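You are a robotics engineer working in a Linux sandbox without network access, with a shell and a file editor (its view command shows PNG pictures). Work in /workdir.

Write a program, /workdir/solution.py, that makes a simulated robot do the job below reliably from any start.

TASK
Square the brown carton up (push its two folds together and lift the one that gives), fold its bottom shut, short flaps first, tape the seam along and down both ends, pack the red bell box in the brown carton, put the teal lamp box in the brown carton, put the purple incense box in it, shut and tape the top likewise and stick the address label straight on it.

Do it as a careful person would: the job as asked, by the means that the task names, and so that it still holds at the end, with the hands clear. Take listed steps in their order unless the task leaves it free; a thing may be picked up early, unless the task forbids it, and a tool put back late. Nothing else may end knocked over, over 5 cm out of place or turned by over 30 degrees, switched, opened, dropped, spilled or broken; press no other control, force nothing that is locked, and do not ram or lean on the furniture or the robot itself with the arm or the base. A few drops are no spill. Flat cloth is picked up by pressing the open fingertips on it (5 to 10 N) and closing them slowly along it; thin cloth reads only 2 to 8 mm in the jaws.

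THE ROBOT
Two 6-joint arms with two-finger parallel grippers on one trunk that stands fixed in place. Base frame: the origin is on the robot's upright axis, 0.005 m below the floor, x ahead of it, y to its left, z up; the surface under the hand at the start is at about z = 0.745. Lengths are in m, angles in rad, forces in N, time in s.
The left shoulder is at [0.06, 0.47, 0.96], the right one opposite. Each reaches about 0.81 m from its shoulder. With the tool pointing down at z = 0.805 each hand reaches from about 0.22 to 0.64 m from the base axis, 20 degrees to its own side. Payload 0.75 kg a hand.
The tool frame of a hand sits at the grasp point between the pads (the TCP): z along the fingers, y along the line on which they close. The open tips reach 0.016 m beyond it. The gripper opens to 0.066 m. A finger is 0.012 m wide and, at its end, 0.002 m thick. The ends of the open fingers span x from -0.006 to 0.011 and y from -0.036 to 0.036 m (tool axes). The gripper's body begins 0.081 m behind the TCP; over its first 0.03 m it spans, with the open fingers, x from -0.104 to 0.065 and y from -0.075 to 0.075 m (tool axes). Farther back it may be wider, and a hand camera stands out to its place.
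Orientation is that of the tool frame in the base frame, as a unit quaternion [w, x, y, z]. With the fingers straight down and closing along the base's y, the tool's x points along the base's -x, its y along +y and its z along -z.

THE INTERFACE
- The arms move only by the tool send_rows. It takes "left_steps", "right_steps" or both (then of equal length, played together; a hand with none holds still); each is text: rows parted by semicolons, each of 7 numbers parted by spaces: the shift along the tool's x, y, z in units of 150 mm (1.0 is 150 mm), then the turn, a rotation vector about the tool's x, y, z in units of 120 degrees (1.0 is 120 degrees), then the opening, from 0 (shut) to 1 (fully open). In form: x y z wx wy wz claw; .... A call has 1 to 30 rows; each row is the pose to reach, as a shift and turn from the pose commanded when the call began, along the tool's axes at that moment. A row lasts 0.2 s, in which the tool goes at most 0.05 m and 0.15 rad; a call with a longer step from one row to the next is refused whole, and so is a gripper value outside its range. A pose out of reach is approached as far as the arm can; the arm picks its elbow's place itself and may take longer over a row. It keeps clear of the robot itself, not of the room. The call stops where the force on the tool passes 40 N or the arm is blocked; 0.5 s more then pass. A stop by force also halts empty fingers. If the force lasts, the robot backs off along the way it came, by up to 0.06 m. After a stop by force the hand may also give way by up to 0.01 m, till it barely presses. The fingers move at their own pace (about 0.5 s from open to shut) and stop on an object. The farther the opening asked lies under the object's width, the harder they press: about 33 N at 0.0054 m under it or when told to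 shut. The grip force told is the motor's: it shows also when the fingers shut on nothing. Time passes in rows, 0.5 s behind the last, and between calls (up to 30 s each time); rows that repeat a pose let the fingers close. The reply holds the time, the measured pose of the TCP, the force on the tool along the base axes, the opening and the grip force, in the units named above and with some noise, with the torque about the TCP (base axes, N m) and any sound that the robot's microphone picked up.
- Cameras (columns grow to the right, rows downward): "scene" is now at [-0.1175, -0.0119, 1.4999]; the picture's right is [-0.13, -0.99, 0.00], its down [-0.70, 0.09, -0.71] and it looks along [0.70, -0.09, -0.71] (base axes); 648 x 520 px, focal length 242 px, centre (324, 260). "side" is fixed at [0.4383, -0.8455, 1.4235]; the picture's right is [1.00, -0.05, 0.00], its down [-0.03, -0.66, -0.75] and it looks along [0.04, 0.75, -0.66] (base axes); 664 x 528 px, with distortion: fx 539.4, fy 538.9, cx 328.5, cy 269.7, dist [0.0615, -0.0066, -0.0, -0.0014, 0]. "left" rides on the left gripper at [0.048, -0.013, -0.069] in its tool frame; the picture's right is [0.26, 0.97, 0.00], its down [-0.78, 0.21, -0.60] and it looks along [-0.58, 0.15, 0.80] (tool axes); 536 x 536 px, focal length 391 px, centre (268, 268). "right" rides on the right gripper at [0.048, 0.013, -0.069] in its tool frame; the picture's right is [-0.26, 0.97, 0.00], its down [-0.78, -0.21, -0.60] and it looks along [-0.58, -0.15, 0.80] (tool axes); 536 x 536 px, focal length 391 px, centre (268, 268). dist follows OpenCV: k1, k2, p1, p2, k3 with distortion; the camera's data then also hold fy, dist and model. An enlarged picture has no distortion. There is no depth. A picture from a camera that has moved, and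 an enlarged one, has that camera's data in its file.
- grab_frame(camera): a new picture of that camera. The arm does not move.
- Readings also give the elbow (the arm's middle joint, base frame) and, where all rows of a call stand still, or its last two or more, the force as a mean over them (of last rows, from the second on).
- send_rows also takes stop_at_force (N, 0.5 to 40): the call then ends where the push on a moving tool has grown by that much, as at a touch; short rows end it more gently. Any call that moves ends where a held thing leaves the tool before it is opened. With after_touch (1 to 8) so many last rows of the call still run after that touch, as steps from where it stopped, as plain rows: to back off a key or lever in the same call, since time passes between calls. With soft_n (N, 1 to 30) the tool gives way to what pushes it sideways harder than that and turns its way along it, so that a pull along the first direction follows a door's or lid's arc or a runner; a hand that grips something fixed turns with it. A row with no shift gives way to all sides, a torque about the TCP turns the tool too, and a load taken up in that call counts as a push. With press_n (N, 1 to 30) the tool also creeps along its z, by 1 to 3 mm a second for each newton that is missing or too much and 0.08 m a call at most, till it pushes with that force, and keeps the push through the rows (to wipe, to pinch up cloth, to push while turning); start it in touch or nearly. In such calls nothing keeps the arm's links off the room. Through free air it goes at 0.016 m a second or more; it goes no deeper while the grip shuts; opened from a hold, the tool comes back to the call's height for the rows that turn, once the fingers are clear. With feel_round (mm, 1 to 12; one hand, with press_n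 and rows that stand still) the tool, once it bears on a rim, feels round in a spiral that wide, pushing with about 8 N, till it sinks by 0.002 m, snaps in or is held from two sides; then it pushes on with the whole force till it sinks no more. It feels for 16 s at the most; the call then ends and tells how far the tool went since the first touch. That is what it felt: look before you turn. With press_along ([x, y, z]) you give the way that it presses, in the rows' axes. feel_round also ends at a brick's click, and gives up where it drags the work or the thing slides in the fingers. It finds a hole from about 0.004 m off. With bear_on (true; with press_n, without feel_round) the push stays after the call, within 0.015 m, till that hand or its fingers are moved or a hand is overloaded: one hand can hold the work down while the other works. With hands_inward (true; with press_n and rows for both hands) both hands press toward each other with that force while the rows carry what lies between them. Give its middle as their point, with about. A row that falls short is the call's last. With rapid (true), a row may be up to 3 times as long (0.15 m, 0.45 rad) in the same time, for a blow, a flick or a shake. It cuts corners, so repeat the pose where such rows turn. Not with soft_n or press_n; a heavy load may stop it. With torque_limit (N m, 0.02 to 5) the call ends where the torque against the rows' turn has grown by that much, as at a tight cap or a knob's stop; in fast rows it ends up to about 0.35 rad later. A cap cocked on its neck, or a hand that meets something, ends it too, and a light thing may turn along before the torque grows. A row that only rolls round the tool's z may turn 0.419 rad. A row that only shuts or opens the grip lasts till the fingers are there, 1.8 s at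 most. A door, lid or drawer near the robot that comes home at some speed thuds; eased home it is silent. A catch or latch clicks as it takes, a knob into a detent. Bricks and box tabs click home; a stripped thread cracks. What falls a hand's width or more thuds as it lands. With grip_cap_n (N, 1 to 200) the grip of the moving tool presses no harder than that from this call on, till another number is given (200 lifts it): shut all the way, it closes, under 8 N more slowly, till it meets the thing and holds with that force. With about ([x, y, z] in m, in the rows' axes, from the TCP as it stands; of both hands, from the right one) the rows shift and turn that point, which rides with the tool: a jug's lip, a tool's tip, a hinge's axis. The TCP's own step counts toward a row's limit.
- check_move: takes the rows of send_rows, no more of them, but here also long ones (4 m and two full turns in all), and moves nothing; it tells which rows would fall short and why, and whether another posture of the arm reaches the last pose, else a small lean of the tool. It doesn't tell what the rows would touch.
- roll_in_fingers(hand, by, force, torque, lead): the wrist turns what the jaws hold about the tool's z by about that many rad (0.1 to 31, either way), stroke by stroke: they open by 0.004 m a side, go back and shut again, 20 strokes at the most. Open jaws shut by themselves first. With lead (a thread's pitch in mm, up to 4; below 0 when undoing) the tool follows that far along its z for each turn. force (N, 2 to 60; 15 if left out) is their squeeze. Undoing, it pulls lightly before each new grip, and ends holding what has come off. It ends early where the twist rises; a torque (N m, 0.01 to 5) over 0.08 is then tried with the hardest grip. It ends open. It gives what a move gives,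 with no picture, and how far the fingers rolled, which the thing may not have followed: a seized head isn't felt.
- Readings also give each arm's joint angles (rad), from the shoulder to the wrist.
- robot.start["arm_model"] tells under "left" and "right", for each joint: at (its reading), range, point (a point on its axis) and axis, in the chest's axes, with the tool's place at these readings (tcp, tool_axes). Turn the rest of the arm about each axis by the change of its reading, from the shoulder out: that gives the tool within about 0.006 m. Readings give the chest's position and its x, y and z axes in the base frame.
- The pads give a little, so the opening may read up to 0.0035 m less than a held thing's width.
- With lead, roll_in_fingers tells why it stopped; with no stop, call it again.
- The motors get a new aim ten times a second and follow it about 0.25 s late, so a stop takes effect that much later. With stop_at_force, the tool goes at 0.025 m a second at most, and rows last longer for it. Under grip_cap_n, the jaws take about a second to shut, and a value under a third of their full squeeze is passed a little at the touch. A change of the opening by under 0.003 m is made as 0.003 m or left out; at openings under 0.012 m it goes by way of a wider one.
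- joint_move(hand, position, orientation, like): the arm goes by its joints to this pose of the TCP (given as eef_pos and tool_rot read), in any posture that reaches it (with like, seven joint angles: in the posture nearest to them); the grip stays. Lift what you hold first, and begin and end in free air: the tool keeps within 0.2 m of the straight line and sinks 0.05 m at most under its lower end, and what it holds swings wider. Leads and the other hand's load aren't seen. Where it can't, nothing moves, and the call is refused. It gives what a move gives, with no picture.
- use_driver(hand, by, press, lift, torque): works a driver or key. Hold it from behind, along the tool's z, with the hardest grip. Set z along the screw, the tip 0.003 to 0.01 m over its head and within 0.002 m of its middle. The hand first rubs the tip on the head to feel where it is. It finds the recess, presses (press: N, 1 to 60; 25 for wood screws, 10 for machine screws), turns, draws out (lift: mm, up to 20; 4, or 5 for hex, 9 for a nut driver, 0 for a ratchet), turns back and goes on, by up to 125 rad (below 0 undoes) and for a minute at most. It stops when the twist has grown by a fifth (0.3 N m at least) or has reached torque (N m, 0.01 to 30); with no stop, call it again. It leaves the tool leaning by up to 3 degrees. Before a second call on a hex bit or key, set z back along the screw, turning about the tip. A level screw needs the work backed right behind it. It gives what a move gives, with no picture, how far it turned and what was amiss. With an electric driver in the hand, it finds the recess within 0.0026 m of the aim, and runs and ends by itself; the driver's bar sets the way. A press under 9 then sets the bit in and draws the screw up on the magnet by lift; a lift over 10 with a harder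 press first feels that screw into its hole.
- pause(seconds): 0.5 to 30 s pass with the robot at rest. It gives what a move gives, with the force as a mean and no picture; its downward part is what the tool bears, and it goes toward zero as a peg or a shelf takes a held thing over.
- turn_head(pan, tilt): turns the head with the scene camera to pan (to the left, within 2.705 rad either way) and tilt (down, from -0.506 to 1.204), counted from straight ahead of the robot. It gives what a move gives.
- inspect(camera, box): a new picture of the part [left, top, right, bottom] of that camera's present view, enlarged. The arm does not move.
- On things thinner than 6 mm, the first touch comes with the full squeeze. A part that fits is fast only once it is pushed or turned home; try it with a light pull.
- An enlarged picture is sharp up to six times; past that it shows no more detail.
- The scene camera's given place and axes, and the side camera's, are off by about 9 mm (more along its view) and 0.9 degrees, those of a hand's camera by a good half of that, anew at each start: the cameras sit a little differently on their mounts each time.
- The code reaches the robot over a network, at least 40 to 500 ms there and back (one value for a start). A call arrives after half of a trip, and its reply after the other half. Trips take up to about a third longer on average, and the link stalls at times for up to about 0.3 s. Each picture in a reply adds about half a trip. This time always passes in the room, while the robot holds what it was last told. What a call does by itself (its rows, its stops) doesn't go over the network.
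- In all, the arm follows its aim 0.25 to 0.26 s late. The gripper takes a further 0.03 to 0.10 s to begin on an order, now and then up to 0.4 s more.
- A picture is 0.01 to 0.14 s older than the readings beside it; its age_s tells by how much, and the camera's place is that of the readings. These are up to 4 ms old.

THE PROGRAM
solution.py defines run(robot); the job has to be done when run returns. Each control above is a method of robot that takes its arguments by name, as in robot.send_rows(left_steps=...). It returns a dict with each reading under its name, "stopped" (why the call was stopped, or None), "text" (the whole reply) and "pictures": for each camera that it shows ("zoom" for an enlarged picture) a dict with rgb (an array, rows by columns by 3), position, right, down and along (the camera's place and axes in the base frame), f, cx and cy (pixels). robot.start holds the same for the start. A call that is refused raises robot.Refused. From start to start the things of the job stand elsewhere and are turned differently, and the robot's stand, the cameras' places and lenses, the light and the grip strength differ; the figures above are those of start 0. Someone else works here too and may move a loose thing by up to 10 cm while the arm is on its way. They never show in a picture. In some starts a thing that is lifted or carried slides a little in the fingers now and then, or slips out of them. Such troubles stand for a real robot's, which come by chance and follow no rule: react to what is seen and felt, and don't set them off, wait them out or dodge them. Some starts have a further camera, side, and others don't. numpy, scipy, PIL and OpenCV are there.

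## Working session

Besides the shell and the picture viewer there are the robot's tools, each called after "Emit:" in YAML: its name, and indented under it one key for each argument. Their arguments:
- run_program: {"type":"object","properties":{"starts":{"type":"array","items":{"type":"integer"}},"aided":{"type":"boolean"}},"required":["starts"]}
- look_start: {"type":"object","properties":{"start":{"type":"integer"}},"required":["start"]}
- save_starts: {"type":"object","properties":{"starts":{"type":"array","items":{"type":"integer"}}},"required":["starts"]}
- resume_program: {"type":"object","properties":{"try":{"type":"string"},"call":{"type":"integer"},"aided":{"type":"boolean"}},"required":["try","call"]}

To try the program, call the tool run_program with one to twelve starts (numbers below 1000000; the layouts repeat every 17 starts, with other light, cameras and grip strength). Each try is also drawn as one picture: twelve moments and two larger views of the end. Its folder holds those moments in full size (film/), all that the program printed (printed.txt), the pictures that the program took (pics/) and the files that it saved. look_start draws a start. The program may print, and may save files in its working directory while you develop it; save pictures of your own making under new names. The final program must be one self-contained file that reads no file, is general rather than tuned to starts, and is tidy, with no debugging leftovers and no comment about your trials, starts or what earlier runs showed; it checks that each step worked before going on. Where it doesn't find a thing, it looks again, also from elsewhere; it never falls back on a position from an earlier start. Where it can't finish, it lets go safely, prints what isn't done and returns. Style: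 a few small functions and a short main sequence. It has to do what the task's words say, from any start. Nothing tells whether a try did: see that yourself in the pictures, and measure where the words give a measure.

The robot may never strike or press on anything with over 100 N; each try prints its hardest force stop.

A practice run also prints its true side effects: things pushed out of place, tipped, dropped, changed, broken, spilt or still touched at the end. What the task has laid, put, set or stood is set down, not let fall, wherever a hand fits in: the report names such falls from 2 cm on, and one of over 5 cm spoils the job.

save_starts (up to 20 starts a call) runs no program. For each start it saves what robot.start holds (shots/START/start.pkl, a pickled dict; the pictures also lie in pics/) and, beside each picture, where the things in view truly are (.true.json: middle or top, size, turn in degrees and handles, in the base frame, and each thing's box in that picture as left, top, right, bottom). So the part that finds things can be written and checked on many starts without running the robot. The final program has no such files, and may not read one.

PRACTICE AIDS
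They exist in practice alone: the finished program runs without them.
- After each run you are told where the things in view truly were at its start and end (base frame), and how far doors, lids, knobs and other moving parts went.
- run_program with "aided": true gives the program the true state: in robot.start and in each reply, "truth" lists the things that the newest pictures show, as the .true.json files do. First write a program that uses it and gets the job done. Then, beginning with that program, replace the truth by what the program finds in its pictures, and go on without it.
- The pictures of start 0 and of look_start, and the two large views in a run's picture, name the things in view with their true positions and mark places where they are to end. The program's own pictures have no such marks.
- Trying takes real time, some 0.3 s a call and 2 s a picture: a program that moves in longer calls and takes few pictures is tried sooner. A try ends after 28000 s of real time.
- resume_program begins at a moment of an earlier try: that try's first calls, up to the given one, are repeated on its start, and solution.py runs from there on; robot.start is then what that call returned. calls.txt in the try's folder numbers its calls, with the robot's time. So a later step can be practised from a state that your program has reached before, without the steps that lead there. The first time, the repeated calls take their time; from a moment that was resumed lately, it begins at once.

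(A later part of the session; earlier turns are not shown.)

View /workdir/pics/m.png

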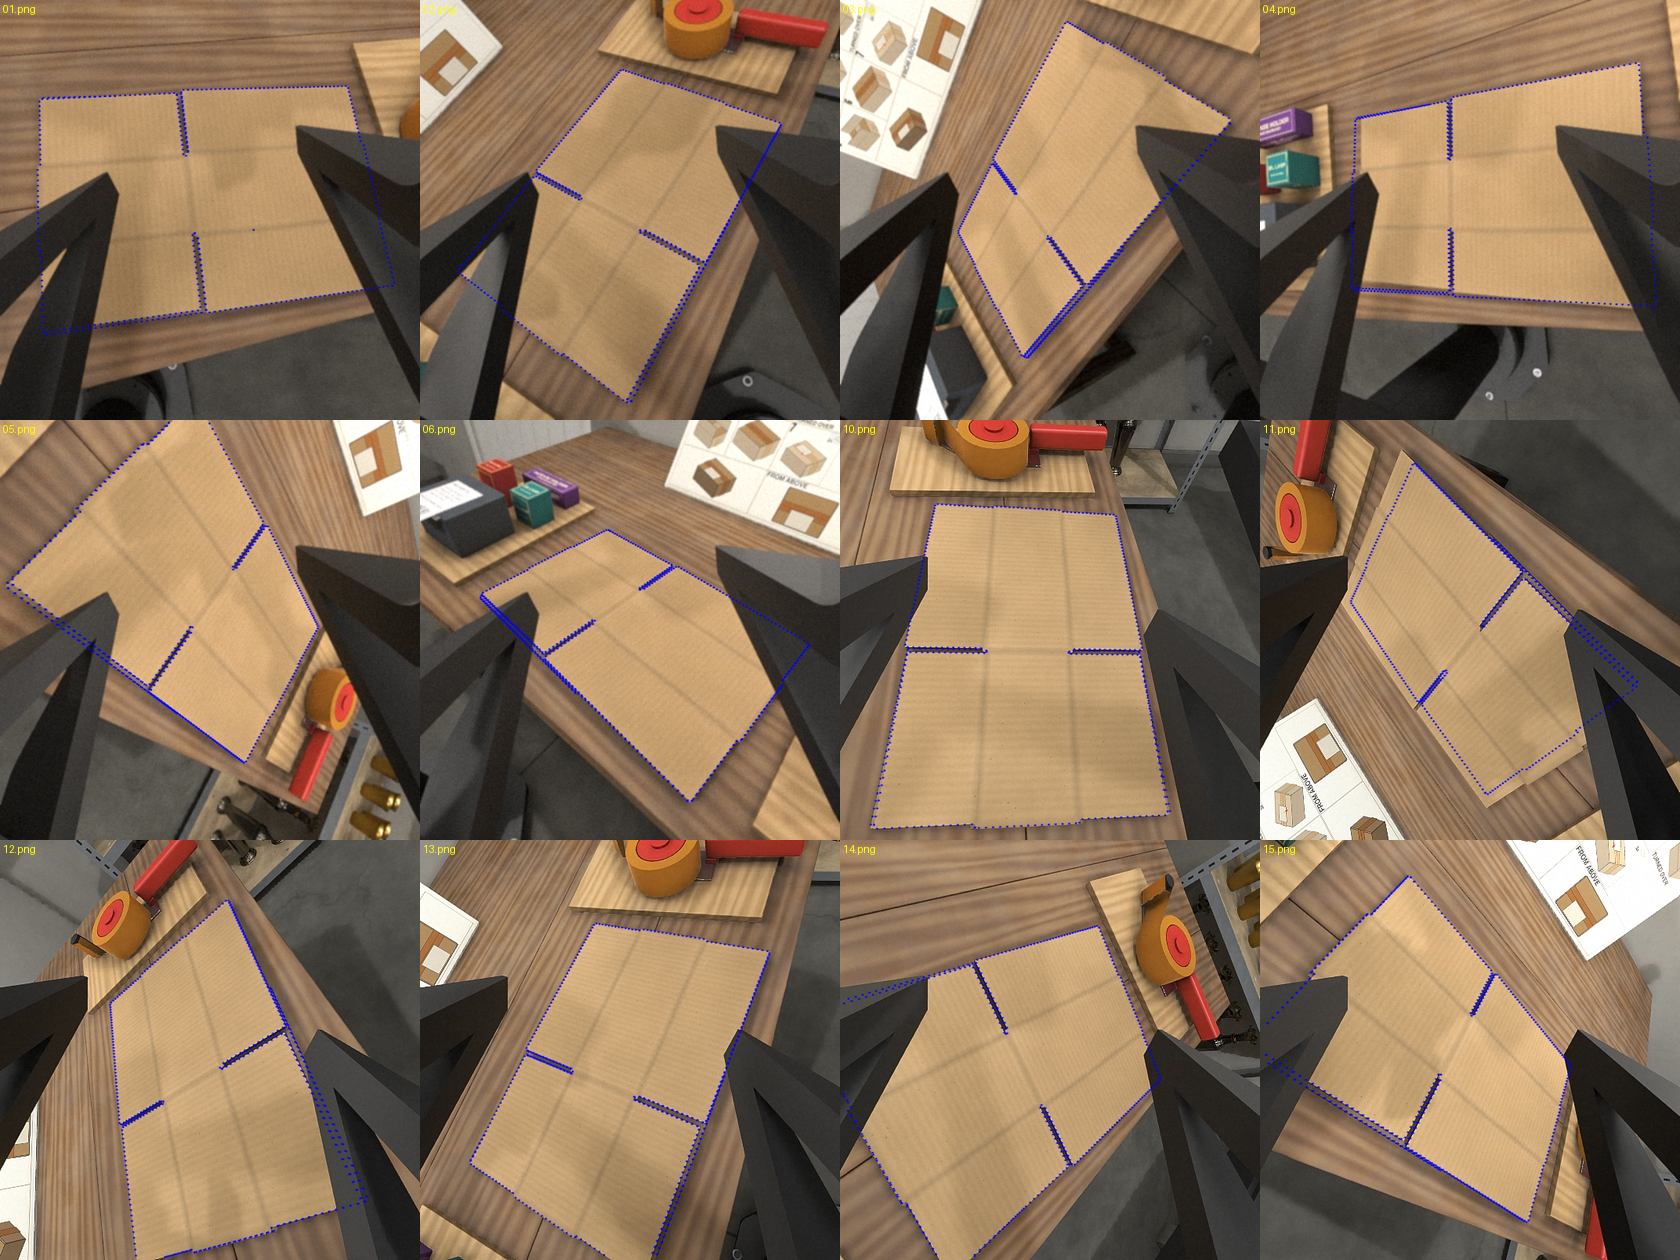

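```bash
cd /workdir && ls && ls dev && wc -l dev/*.py
```

```text
dev
mont.py
pics
runs
shots
show.sh
solution.py
start0
__pycache__
calfit.py
calfit2.py
core.py
core_v1.py
dbg.py
diag.py
dry.py
ed.py
handview.py
kin.py
kp.py
layouts.pkl
layouts.py
lib.py
ortho.py
plan.py
pnp.pkl
pnp.py
rec.py
servo.py
servofit.py
sight.py
sight_v1.py
stages.py
stages_v1.py
    16 dev/calfit.py
    21 dev/calfit2.py
   439 dev/core.py
   266 dev/core_v1.py
   103 dev/dbg.py
    25 dev/diag.py
    15 dev/dry.py
    10 dev/ed.py
    16 dev/handview.py
    85 dev/kin.py
     7 dev/kp.py
    19 dev/layouts.py
   111 dev/lib.py
    28 dev/ortho.py
    54 dev/plan.py
    60 dev/pnp.py
    98 dev/rec.py
    37 dev/servo.py
    21 dev/servofit.py
   325 dev/sight.py
   302 dev/sight_v1.py
   494 dev/stages.py
   158 dev/stages_v1.py
  2710 total
```

```bash
cd /workdir && cat dev/core.py
```

```text
import copy
import itertools
import re
from contextlib import suppress
from functools import partial
from typing import NamedTuple

import cv2
import numpy as np
from scipy.optimize import least_squares
from scipy.spatial.transform import Rotation

X, Y, Z = np.eye(3)


class Failed(Exception):
    """A step of the job could not be done."""


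# ---------------------------------------------------------------- geometry

def norm(v):
    return np.linalg.norm(v, axis=-1)


def unit(v):
    return np.asarray(v, float) / norm(v)[..., None]


def turn(vector):
    vector = np.array(vector, float)
    return Rotation.from_rotvec(vector.reshape(-1, 3)).as_matrix().reshape(*vector.shape, 3)


def rot(axis, degrees):
    return turn(unit(axis) * np.radians(degrees))


def rotvec(R):
    return Rotation.from_matrix(R).as_rotvec()


def frame(z, y):
    """Tool axes with the fingers along z that close along y."""
    z = unit(z)
    y = unit(y - z * (y @ z))
    return np.column_stack([np.cross(y, z), y, z])


def aimed(direction, pitch):
    """Tool axes that point along a level direction, pitch degrees downward, with level jaws."""
    side = np.cross(Z, direction)
    return rot(side, pitch) @ frame(direction, side)


class Place(NamedTuple):
    """Where a thing is. For things on the table u points to the right and v away from the robot."""
    p: np.ndarray
    R: np.ndarray
    u = property(lambda self: self.R[:, 0])
    v = property(lambda self: self.R[:, 1])

    def at(self, u, v, w=0.0):
        return self.p + self.R @ [u, v, w]

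    def shifted(self, u, v, w=0.0, yaw=0.0):
        return Place(self.at(u, v, w), self.R @ rot(Z, yaw))

    def turned(self, axis, degrees):
        return Place(self.p, self.R @ rot(axis, degrees))

    def nudged(self, change):
        """This place shifted and turned (by a rotation vector) along its own axes."""
        return Place(self.at(*change[:3]), self.R @ turn(change[3:]))

    def __matmul__(self, inner):
        return Place(self.at(*inner.p), self.R @ inner.R)

    def within(self, outer):
        return Place((self.p - outer.p) @ outer.R, outer.R.T @ self.R)

    def block(self, low, high):
        """The block that spans low to high in this place's axes."""
        return self.at(*np.add(low, high) / 2), self.R, np.subtract(high, low) / 2


BASE = Place(np.zeros(3), np.eye(3))


def clearance(centres, radii, blocks):
    """The least gap between balls (by rows of a path) and blocks."""
    middles, axes, halves = map(np.array, zip(*blocks))
    outside = np.abs(np.einsum("nkbi,bij->nkbj", centres[:, :, None] - middles, axes)) - halves
    gaps = norm(np.maximum(outside, 0)) + np.minimum(outside.max(axis=-1), 0)
    return (gaps - radii[:, None]).min(axis=(1, 2))


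# ---------------------------------------------------------------- arms

UPPER, FORE, HAND = np.array([0.06, 0, 0.3]), 0.3, 0.1997
TOOL = np.array([[0, 0, 1], [0, 1, 0], [-1, 0, 0.0]])
LOWEST = np.array([-3.054, -1.815, 0.035, -3.054, -1.832, -3.054])
HIGHEST = np.array([3.054, 1.221, 3.106, 3.054, 2.199, 3.054])
NEAREST, FARTHEST = 0.135, 0.599
PARKED = np.array([0.2, -0.2, 1.6, 0, 1.1, 0])
JAWS = 0.066
FAST, STEADY, SLOW = 0.025, 0.012, 0.006
# A joint comes to rest off its command by its sag (linear in the levers of elbow,
# wrist, hand and camera) and by its friction, which grows with that sag.
SAG = np.array([[0, 0, 0, 0], [0.0334, -0.0033, 0.0276, -0.0035], [0, -0.0027, 0.028, -0.0077],
                [0, 0, 0.0728, 0.0118], [0, 0, 0.0233, 0.0118], [0, 0, 0, 0.025]])
BIAS = np.array([0, 0.0078, -0.0025, 0, 0, 0])
FRICTION = np.array([0.0028, 0.0107, 0.0053, 0.0032, 0.0043, 0.0038])
LOAD_FRICTION = np.array([0, 0.593, 0.384, 0, 0, 0])
STIFFNESS = np.array([170, 170, 300, 60, 150, 18.0])
# The hand as balls (x, y, z, radius) in the tool's axes: fingers, rail, cameras, wrist.
HAND_BALLS = np.array(
    [[x, side * y, z, r] for x, y, z, r in [(0.003, 0.002, 0.012, 0.005), (0.003, 0.008, -0.012, 0.012),
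                                            (-0.008, 0.016, -0.045, 0.013), (0.016, 0.016, -0.045, 0.013),
                                            (-0.008, 0.063, -0.088, 0.014), (0.013, 0.063, -0.088, 0.014),
                                            (0.003, 0.025, -0.095, 0.025)] for side in (1, -1)]
    + [[0.054, 0.015, -0.08, 0.013], [0.054, -0.015, -0.08, 0.013], [-0.08, 0, -0.105, 0.026],
       [-0.045, 0, -0.115, 0.025], [0, 0, -0.135, 0.035], [0, 0, -0.2, 0.04]])


class Way(NamedTuple):
    """A waypoint: true tool pose, opening on the way there, force to press with and metres a row."""
    p: np.ndarray
    R: np.ndarray
    grip: float
    pace: float = FAST
    push: np.ndarray = np.zeros(3)

    def moved(self, shift, pace=FAST):
        return Way(self.p + shift, self.R, self.grip, pace)


def tips(point, R, grip, pace=FAST, push=np.zeros(3), finger=0):
    """The waypoint that puts the fingertips' middle (or one finger, +1 or -1) on a point."""
    return Way(point - R @ [0.003, finger * grip * JAWS / 2, 0.016], R, grip, pace, push)


def rows_between(a, b):
    return int(np.ceil(max(norm(b.p - a.p) / b.pace, norm(rotvec(a.R.T @ b.R)) / (0.04 + 4 * b.pace), 1e-6)))


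def between(a, b, rows):
    """Places, axes and pushes from waypoint a (left out) to b."""
    share = np.arange(1, rows + 1)[:, None] / rows
    return a.p + share * (b.p - a.p), a.R @ turn(share * rotvec(a.R.T @ b.R)), a.push + share * (b.push - a.push)


class Arm:
    """One arm: its true pose, and the commands that bring it to a true pose."""

    def __init__(self, name, reply):
        self.name = name
        self.side = 1 if name == "left" else -1
        self.shoulder = np.array([0.06, 0.47 * self.side, 0.96])
        self.signs = np.array([-self.side, 1, 1, -self.side, 1, -self.side])
        self.offsets = np.zeros(6)
        self.weight, self.load = 0.0, np.zeros((0, 4))
        self.grip = min(1.0, reply[name + "_width"] / JAWS)
        self.read(reply)
        self.halt()

    def read(self, reply):
        w, x, y, z = reply[self.name + "_tool_rot"]
        self.told = Place(np.array(reply[self.name + "_eef_pos"]), Rotation.from_quat([x, y, z, w]).as_matrix())
        self.q = np.delete(reply[self.name + "_joint angles"], 2) * self.signs
        if abs(self.q[4]) > 0.1:
            self.q = self.angles(self.told.p[None], self.told.R[None], self.q)[0]
        self.width = reply[self.name + "_width"]
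        self.force = np.array(reply[self.name + "_wrist_force"])

    def halt(self):
        """After a stop the robot's own command is known only roughly."""
        self.aim, self.target, self.unsure = self.told, self.q + self.offsets, True
        self.heading, self.push = np.zeros(6), np.zeros(3)

    @property
    def pose(self):
        return Place(*self.chain(self.q + self.offsets)[:2])

    @property
    def goal(self):
        return Way(*self.chain(self.target)[:2], self.grip, FAST, self.push)

    def chain(self, q):
        """Tool place and axes, each joint's axis, the elbow and the wrist at joint angles q."""
        q = np.moveaxis(q, -1, 0)[..., None]
        waist = turn(q[0] * Z)
        elbow = self.shoulder + waist @ turn(q[1] * Y) @ UPPER
        fore = waist @ turn((q[1] + q[2] - np.pi / 2) * Y)
        wrist = elbow + FORE * fore[..., 0]
        rolled = fore @ turn(q[3] * X)
        hand = rolled @ turn(q[4] * Y) @ turn(q[5] * X)
        axes = [waist[..., 2], waist[..., 1], waist[..., 1], fore[..., 0], rolled[..., 1], hand[..., 0]]
        return wrist + HAND * hand[..., 0], hand @ TOOL, np.stack(axes, axis=-2), elbow, wrist

    def angles(self, p, R, before):
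        """The joint angles along a path of tool poses, going on from the angles before."""
        wrist = p - HAND * R[..., 2] - self.shoulder
        upper, bend = norm(UPPER), np.arctan2(UPPER[0], UPPER[2])
        far = np.clip(norm(wrist), 0.02, upper + FORE - 1e-6)
        waist = np.arctan2(wrist[:, 1], wrist[:, 0])
        lift = np.arctan2(norm(wrist[:, :2]), wrist[:, 2]) - bend
        lift -= np.arccos((upper ** 2 + far ** 2 - FORE ** 2) / (2 * upper * far))
        elbow = np.pi + bend - np.arccos((upper ** 2 + FORE ** 2 - far ** 2) / (2 * upper * FORE))
        M = turn(np.outer(np.pi / 2 - lift - elbow, Y)) @ turn(np.outer(-waist, Z)) @ R @ TOOL.T
        plain = np.arctan2(M[:, 1, 0], -M[:, 2, 0])
        roll = np.unwrap(np.r_[before[3], plain], period=np.pi)[1:]
        tilt = np.arccos(np.clip(M[:, 0, 0], -1, 1)) * np.cos(roll - plain)
        spin = np.unwrap(np.r_[before[5], np.arctan2(M[:, 0, 1], M[:, 0, 2]) + roll - plain])[1:]
        return np.column_stack([waist, lift, elbow, roll, tilt, spin])

    def room(self, p, R, q):
        """How far a path stays from the ends of the arm's reach and joints, in metres (a radian as 0.1)."""
        reach, motors = norm(p - HAND * R[..., 2] - self.shoulder), q - self.offsets
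        jerk = np.abs(np.diff(q, axis=0, prepend=q[:1])).max()
        return min(FARTHEST - reach.max(), reach.min() - NEAREST, 0.1 * (0.9 - jerk),
                   0.1 * np.minimum(motors - LOWEST, HIGHEST - motors).min() - 0.003)

    def posture(self, ways):
        """The joint angles at the first waypoint from which the arm follows them all best."""
        parts = [between(a, b, rows_between(a, b)) for a, b in zip(ways[:1] + ways, ways)]
        p, R, _ = map(np.concatenate, zip(*parts))
        paths = [self.angles(p, R, [0, 0, 0, roll, 0, 0]) for roll in (-np.pi / 2, np.pi / 2)]
        return max(paths, key=lambda q: min(self.room(p, R, q), 0.02) - 0.001 * norm(q[0] - self.target))[0]

    def balls(self, q, loaded=True):
        """Balls round the hand, its load and the forearm along a joint path."""
        p, R, _, elbow, wrist = self.chain(q)
        balls = np.vstack([HAND_BALLS, self.load[:None if loaded else 0]])
        balls[:8, 1] += np.sign(balls[:8, 1]) * self.grip * JAWS / 2
        forearm = wrist[:, None] + np.linspace(0.2, 1, 5)[:, None] * (elbow - wrist)[:, None]
        return np.hstack([p[:, None] + balls[:, :3] @ R.transpose(0, 2, 1), forearm]), np.r_[balls[:, 3], [0.035] * 5]

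    def commands(self, q, push):
        """The poses to ask for so that the true joints follow q and the tool presses with push."""
        p, R, axes, elbow, wrist = self.chain(q)
        shoulder = np.broadcast_to(self.shoulder, p.shape)
        joints = np.stack([shoulder, shoulder, elbow, wrist, wrist, wrist], axis=1)
        levers = [spot[:, None] - joints for spot in (elbow, wrist, wrist + 0.1 * R[..., 2])] + [-0.1 * R[:, None, :, 0]]
        sag = sum(share * np.cross(lever, axes)[..., 2] for share, lever in zip(SAG.T, levers))
        effort = (np.cross(axes, p[:, None] - joints) * (push + self.weight * Z)[:, None]).sum(axis=-1) / STIFFNESS
        headings = []
        for change in np.diff(q, axis=0, prepend=self.target[None]):
            self.heading = np.clip(self.heading + change / 0.002, -1, 1)
            headings.append(self.heading)
        self.target, self.push = q[-1], push[-1]
        friction = np.array(headings) * (FRICTION + LOAD_FRICTION * np.abs(sag))
        asked = q - self.offsets - sag - BIAS + effort + friction
        self.asked = asked[-1]
        return list(map(Place, *self.chain(asked)[:2]))


class Body:
    """The robot with both arms. Without a robot it only rehearses and notes the room that it had."""
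    arms = property(lambda self: (self.left, self.right))

    def __init__(self, robot):
        self.robot = robot
        self.left, self.right = Arm("left", robot.start), Arm("right", robot.start)
        self.blocks = {"platform": BASE.block((-0.5, -0.6, 0), (0.175, 0.6, 0.833)),
                       "mast": BASE.block((-0.3, -0.1, 0), (-0.06, 0.1, 1.6)),
                       "left shoulder": BASE.block((0, 0.41, 0), (0.12, 0.53, 0.98)),
                       "right shoulder": BASE.block((0, -0.53, 0), (0.12, -0.41, 0.98))}
        self.work = []
        self.room, self.heard = np.inf, []

    def call(self, control, **arguments):
        reply = getattr(self.robot, control)(**arguments)
        self.heard += re.findall(r"\b(?:rip|snap)\b", reply["text"])
        if "left_eef_pos" in reply:
            self.left.read(reply)
            self.right.read(reply)
        return reply

    def check(self, holds, trouble):
        if self.robot and not holds:
            raise Failed(trouble)

    def other(self, arm):
        return self.left if arm is self.right else self.right

    def rehearse(self, step, *arguments):
        """The least room, in metres, that the arms would have in a step; below zero it cannot be done."""
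        double = copy.copy(self)
        double.robot, double.room, double.blocks = None, np.inf, dict(self.blocks)
        double.left, double.right = copy.copy(self.left), copy.copy(self.right)
        with suppress(Failed):
            step(double, *arguments)
        return double.room

    def choose(self, step, options):
        """The first of the options that leaves ample room in a step, or else the one that leaves most."""
        best, widest = None, -0.003
        for option in options:
            room = self.rehearse(step, option)
            if room > widest:
                best, widest = option, room
            if widest > 0.012:
                break
        if best is None:
            self.room = -1
            raise Failed("there is no place where the arms can work")
        return best

    def best(self, step, options):
        return step(self, self.choose(step, options))

    def gaps(self, arm, q, working=False):
        """How far an arm stays from the things and the other arm along a joint path. At work its fingers may touch."""
        centres, radii = arm.balls(q)
        centres, radii, work = (centres[:, 4:], radii[4:], []) if working else (centres, radii, self.work)
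        others, sizes = self.other(arm).balls(self.other(arm).target[None])
        apart = norm(centres[:, :, None] - others) - radii[:, None] - sizes
        return np.minimum(apart.min(axis=(1, 2)), clearance(centres, radii, [*self.blocks.values(), *work]))

    def route(self, arm, last):
        """A joint path to the angles last that keeps off the things, the work and the other arm."""
        first, chance = arm.target, np.random.default_rng(0)
        vias = first + np.sort(chance.random((1500, 2, 6)), axis=1) * (last - first)
        vias += chance.normal(size=(1500, 2, 6)) * chance.random((1500, 1, 1)) * [0.4, 0.7, 0.7, 0.2, 0.5, 0]
        vias = np.clip(vias, LOWEST + 0.2, HIGHEST - 0.2)
        plans = [np.array([first, last])] + [np.array([first, *via, last]) for via in vias]
        ends = self.gaps(arm, plans[0])
        paces = np.array([0.06, 0.06, 0.07, 0.11, 0.11, 0.13])
        best, widest = None, -np.inf
        for plan in sorted(plans, key=lambda plan: norm(np.diff(plan, axis=0) / paces).sum()):
            q = np.vstack([np.linspace(a, b, int(norm((b - a) / paces)) + 2)[1:] for a, b in zip(plan, plan[1:])])
            rows = np.arange(len(q))
            wanted = np.minimum(0.03, np.minimum(ends[0] + 0.003 * rows, ends[1] + 0.003 * rows[::-1]) - 0.002)
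            spare = min((self.gaps(arm, q) - wanted).min(), arm.room(*arm.chain(q)[:2], q) + 0.003)
            if spare > widest:
                best, widest = q, spare
            if spare >= 0:
                break
        if widest < -0.015:
            raise Failed(f"the {arm.name} arm finds no free way")
        return best

    def enter(self, arm, ways):
        """Go through free air to the first waypoint, in a posture that suits the others too."""
        last = arm.posture(ways)
        self.open(arm, ways[0].grip)
        self.allow(arm, ways[0].p[None], ways[0].R[None], last[None])
        self.swing(arm, last)

    def park(self, arm):
        self.swing(arm, PARKED * [-arm.side, 1, 1, 1, 1, 1])

    def swing(self, arm, last):
        if self.robot:
            if arm.unsure:
                self.settle(arm, arm.q - [0, 0.04, 0, 0, 0, 0])
            q = self.route(arm, last)
            self.send({arm: arm.commands(q, np.zeros((len(q), 3)))})
            self.settle(arm, arm.asked)
        arm.target = last

    def settle(self, arm, q):
        """Put the motors at q by a joint move, which leaves their command known."""
        p, R = arm.chain(q)[:2]
        x, y, z, w = Rotation.from_matrix(R).as_quat().tolist()
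        self.call("joint_move", hand=arm.name, position=p.tolist(), orientation=[w, x, y, z],
                  like=np.insert(q * arm.signs, 2, 0).tolist())
        arm.aim, arm.target, arm.unsure = Place(p, R), arm.q + arm.offsets, False

    def allow(self, arm, p, R, q):
        room = arm.room(p, R, q)
        if not self.robot:
            gap = self.gaps(arm, q, working=True).min()
            self.room = room = min(self.room, room, max(gap, gap / 4))
        if room < -0.003:
            raise Failed(f"the {arm.name} hand cannot reach its work")

    def move(self, ways):
        """Lead the arms together through their lists of waypoints; the jaws change while they stand."""
        parts, last = {arm: [] for arm in ways}, {arm: arm.goal for arm in ways}
        for ends in zip(*ways.values()):
            ends = dict(zip(ways, ends))
            for arm, end in ends.items():
                if end.grip != arm.grip:
                    self.follow(parts)
                    self.open(arm, end.grip)
            rows = max(rows_between(last[arm], ends[arm]) for arm in ways)
            for arm in ways:
                parts[arm].append(between(last[arm], ends[arm], rows))
            last = ends
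        self.follow(parts)

    def go(self, arm, *ways):
        self.move({arm: ways})

    def together(self, pairs):
        self.move(dict(zip(self.arms, zip(*pairs))))

    def follow(self, parts):
        commands = {}
        for arm in filter(parts.get, parts):
            p, R, push = map(np.concatenate, zip(*parts[arm]))
            q = arm.angles(p, R, arm.target)
            self.allow(arm, p, R, q)
            commands[arm], parts[arm] = arm.commands(q, push), []
        if commands:
            self.send(commands)

    def open(self, arm, grip, force=200):
        if grip != arm.grip:
            arm.grip = grip
            self.send({arm: [arm.aim]}, grip_cap_n=force)

    def wait(self, seconds):
        if self.robot:
            self.call("pause", seconds=seconds)

    def send(self, commands, **options):
        """Send the arms' commanded poses, in rows and calls no longer than the robot takes."""
        if not self.robot:
            return
        rows, last = [], [Way(*arm.aim, 0) for arm in commands]
        for poses in zip(*commands.values()):
            ends = [Way(*pose, 0) for pose in poses]
            n = 1 + int(max(max(norm(b.p - a.p) / 0.048, norm(rotvec(a.R.T @ b.R)) / 0.147) for a, b in zip(last, ends)))
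            rows += zip(*[map(Place, *between(a, b, n)[:2]) for a, b in zip(last, ends)])
            last = ends
        for first in range(0, len(rows), 30):
            for arm, poses in zip(commands, zip(*rows[first:first + 30])):
                numbers = [np.r_[(p - arm.aim.p) @ arm.aim.R / 0.15, np.degrees(rotvec(arm.aim.R.T @ R)) / 120, arm.grip]
                           for p, R in poses]
                options[arm.name + "_steps"] = ";".join(" ".join(f"{x:.5f}" for x in row) for row in numbers)
                arm.aim = poses[-1]
            if self.call("send_rows", **options)["stopped"]:
                for arm in commands:
                    arm.halt()
                if len(rows) > 1:
                    raise Failed("a hand was stopped on its way")
```

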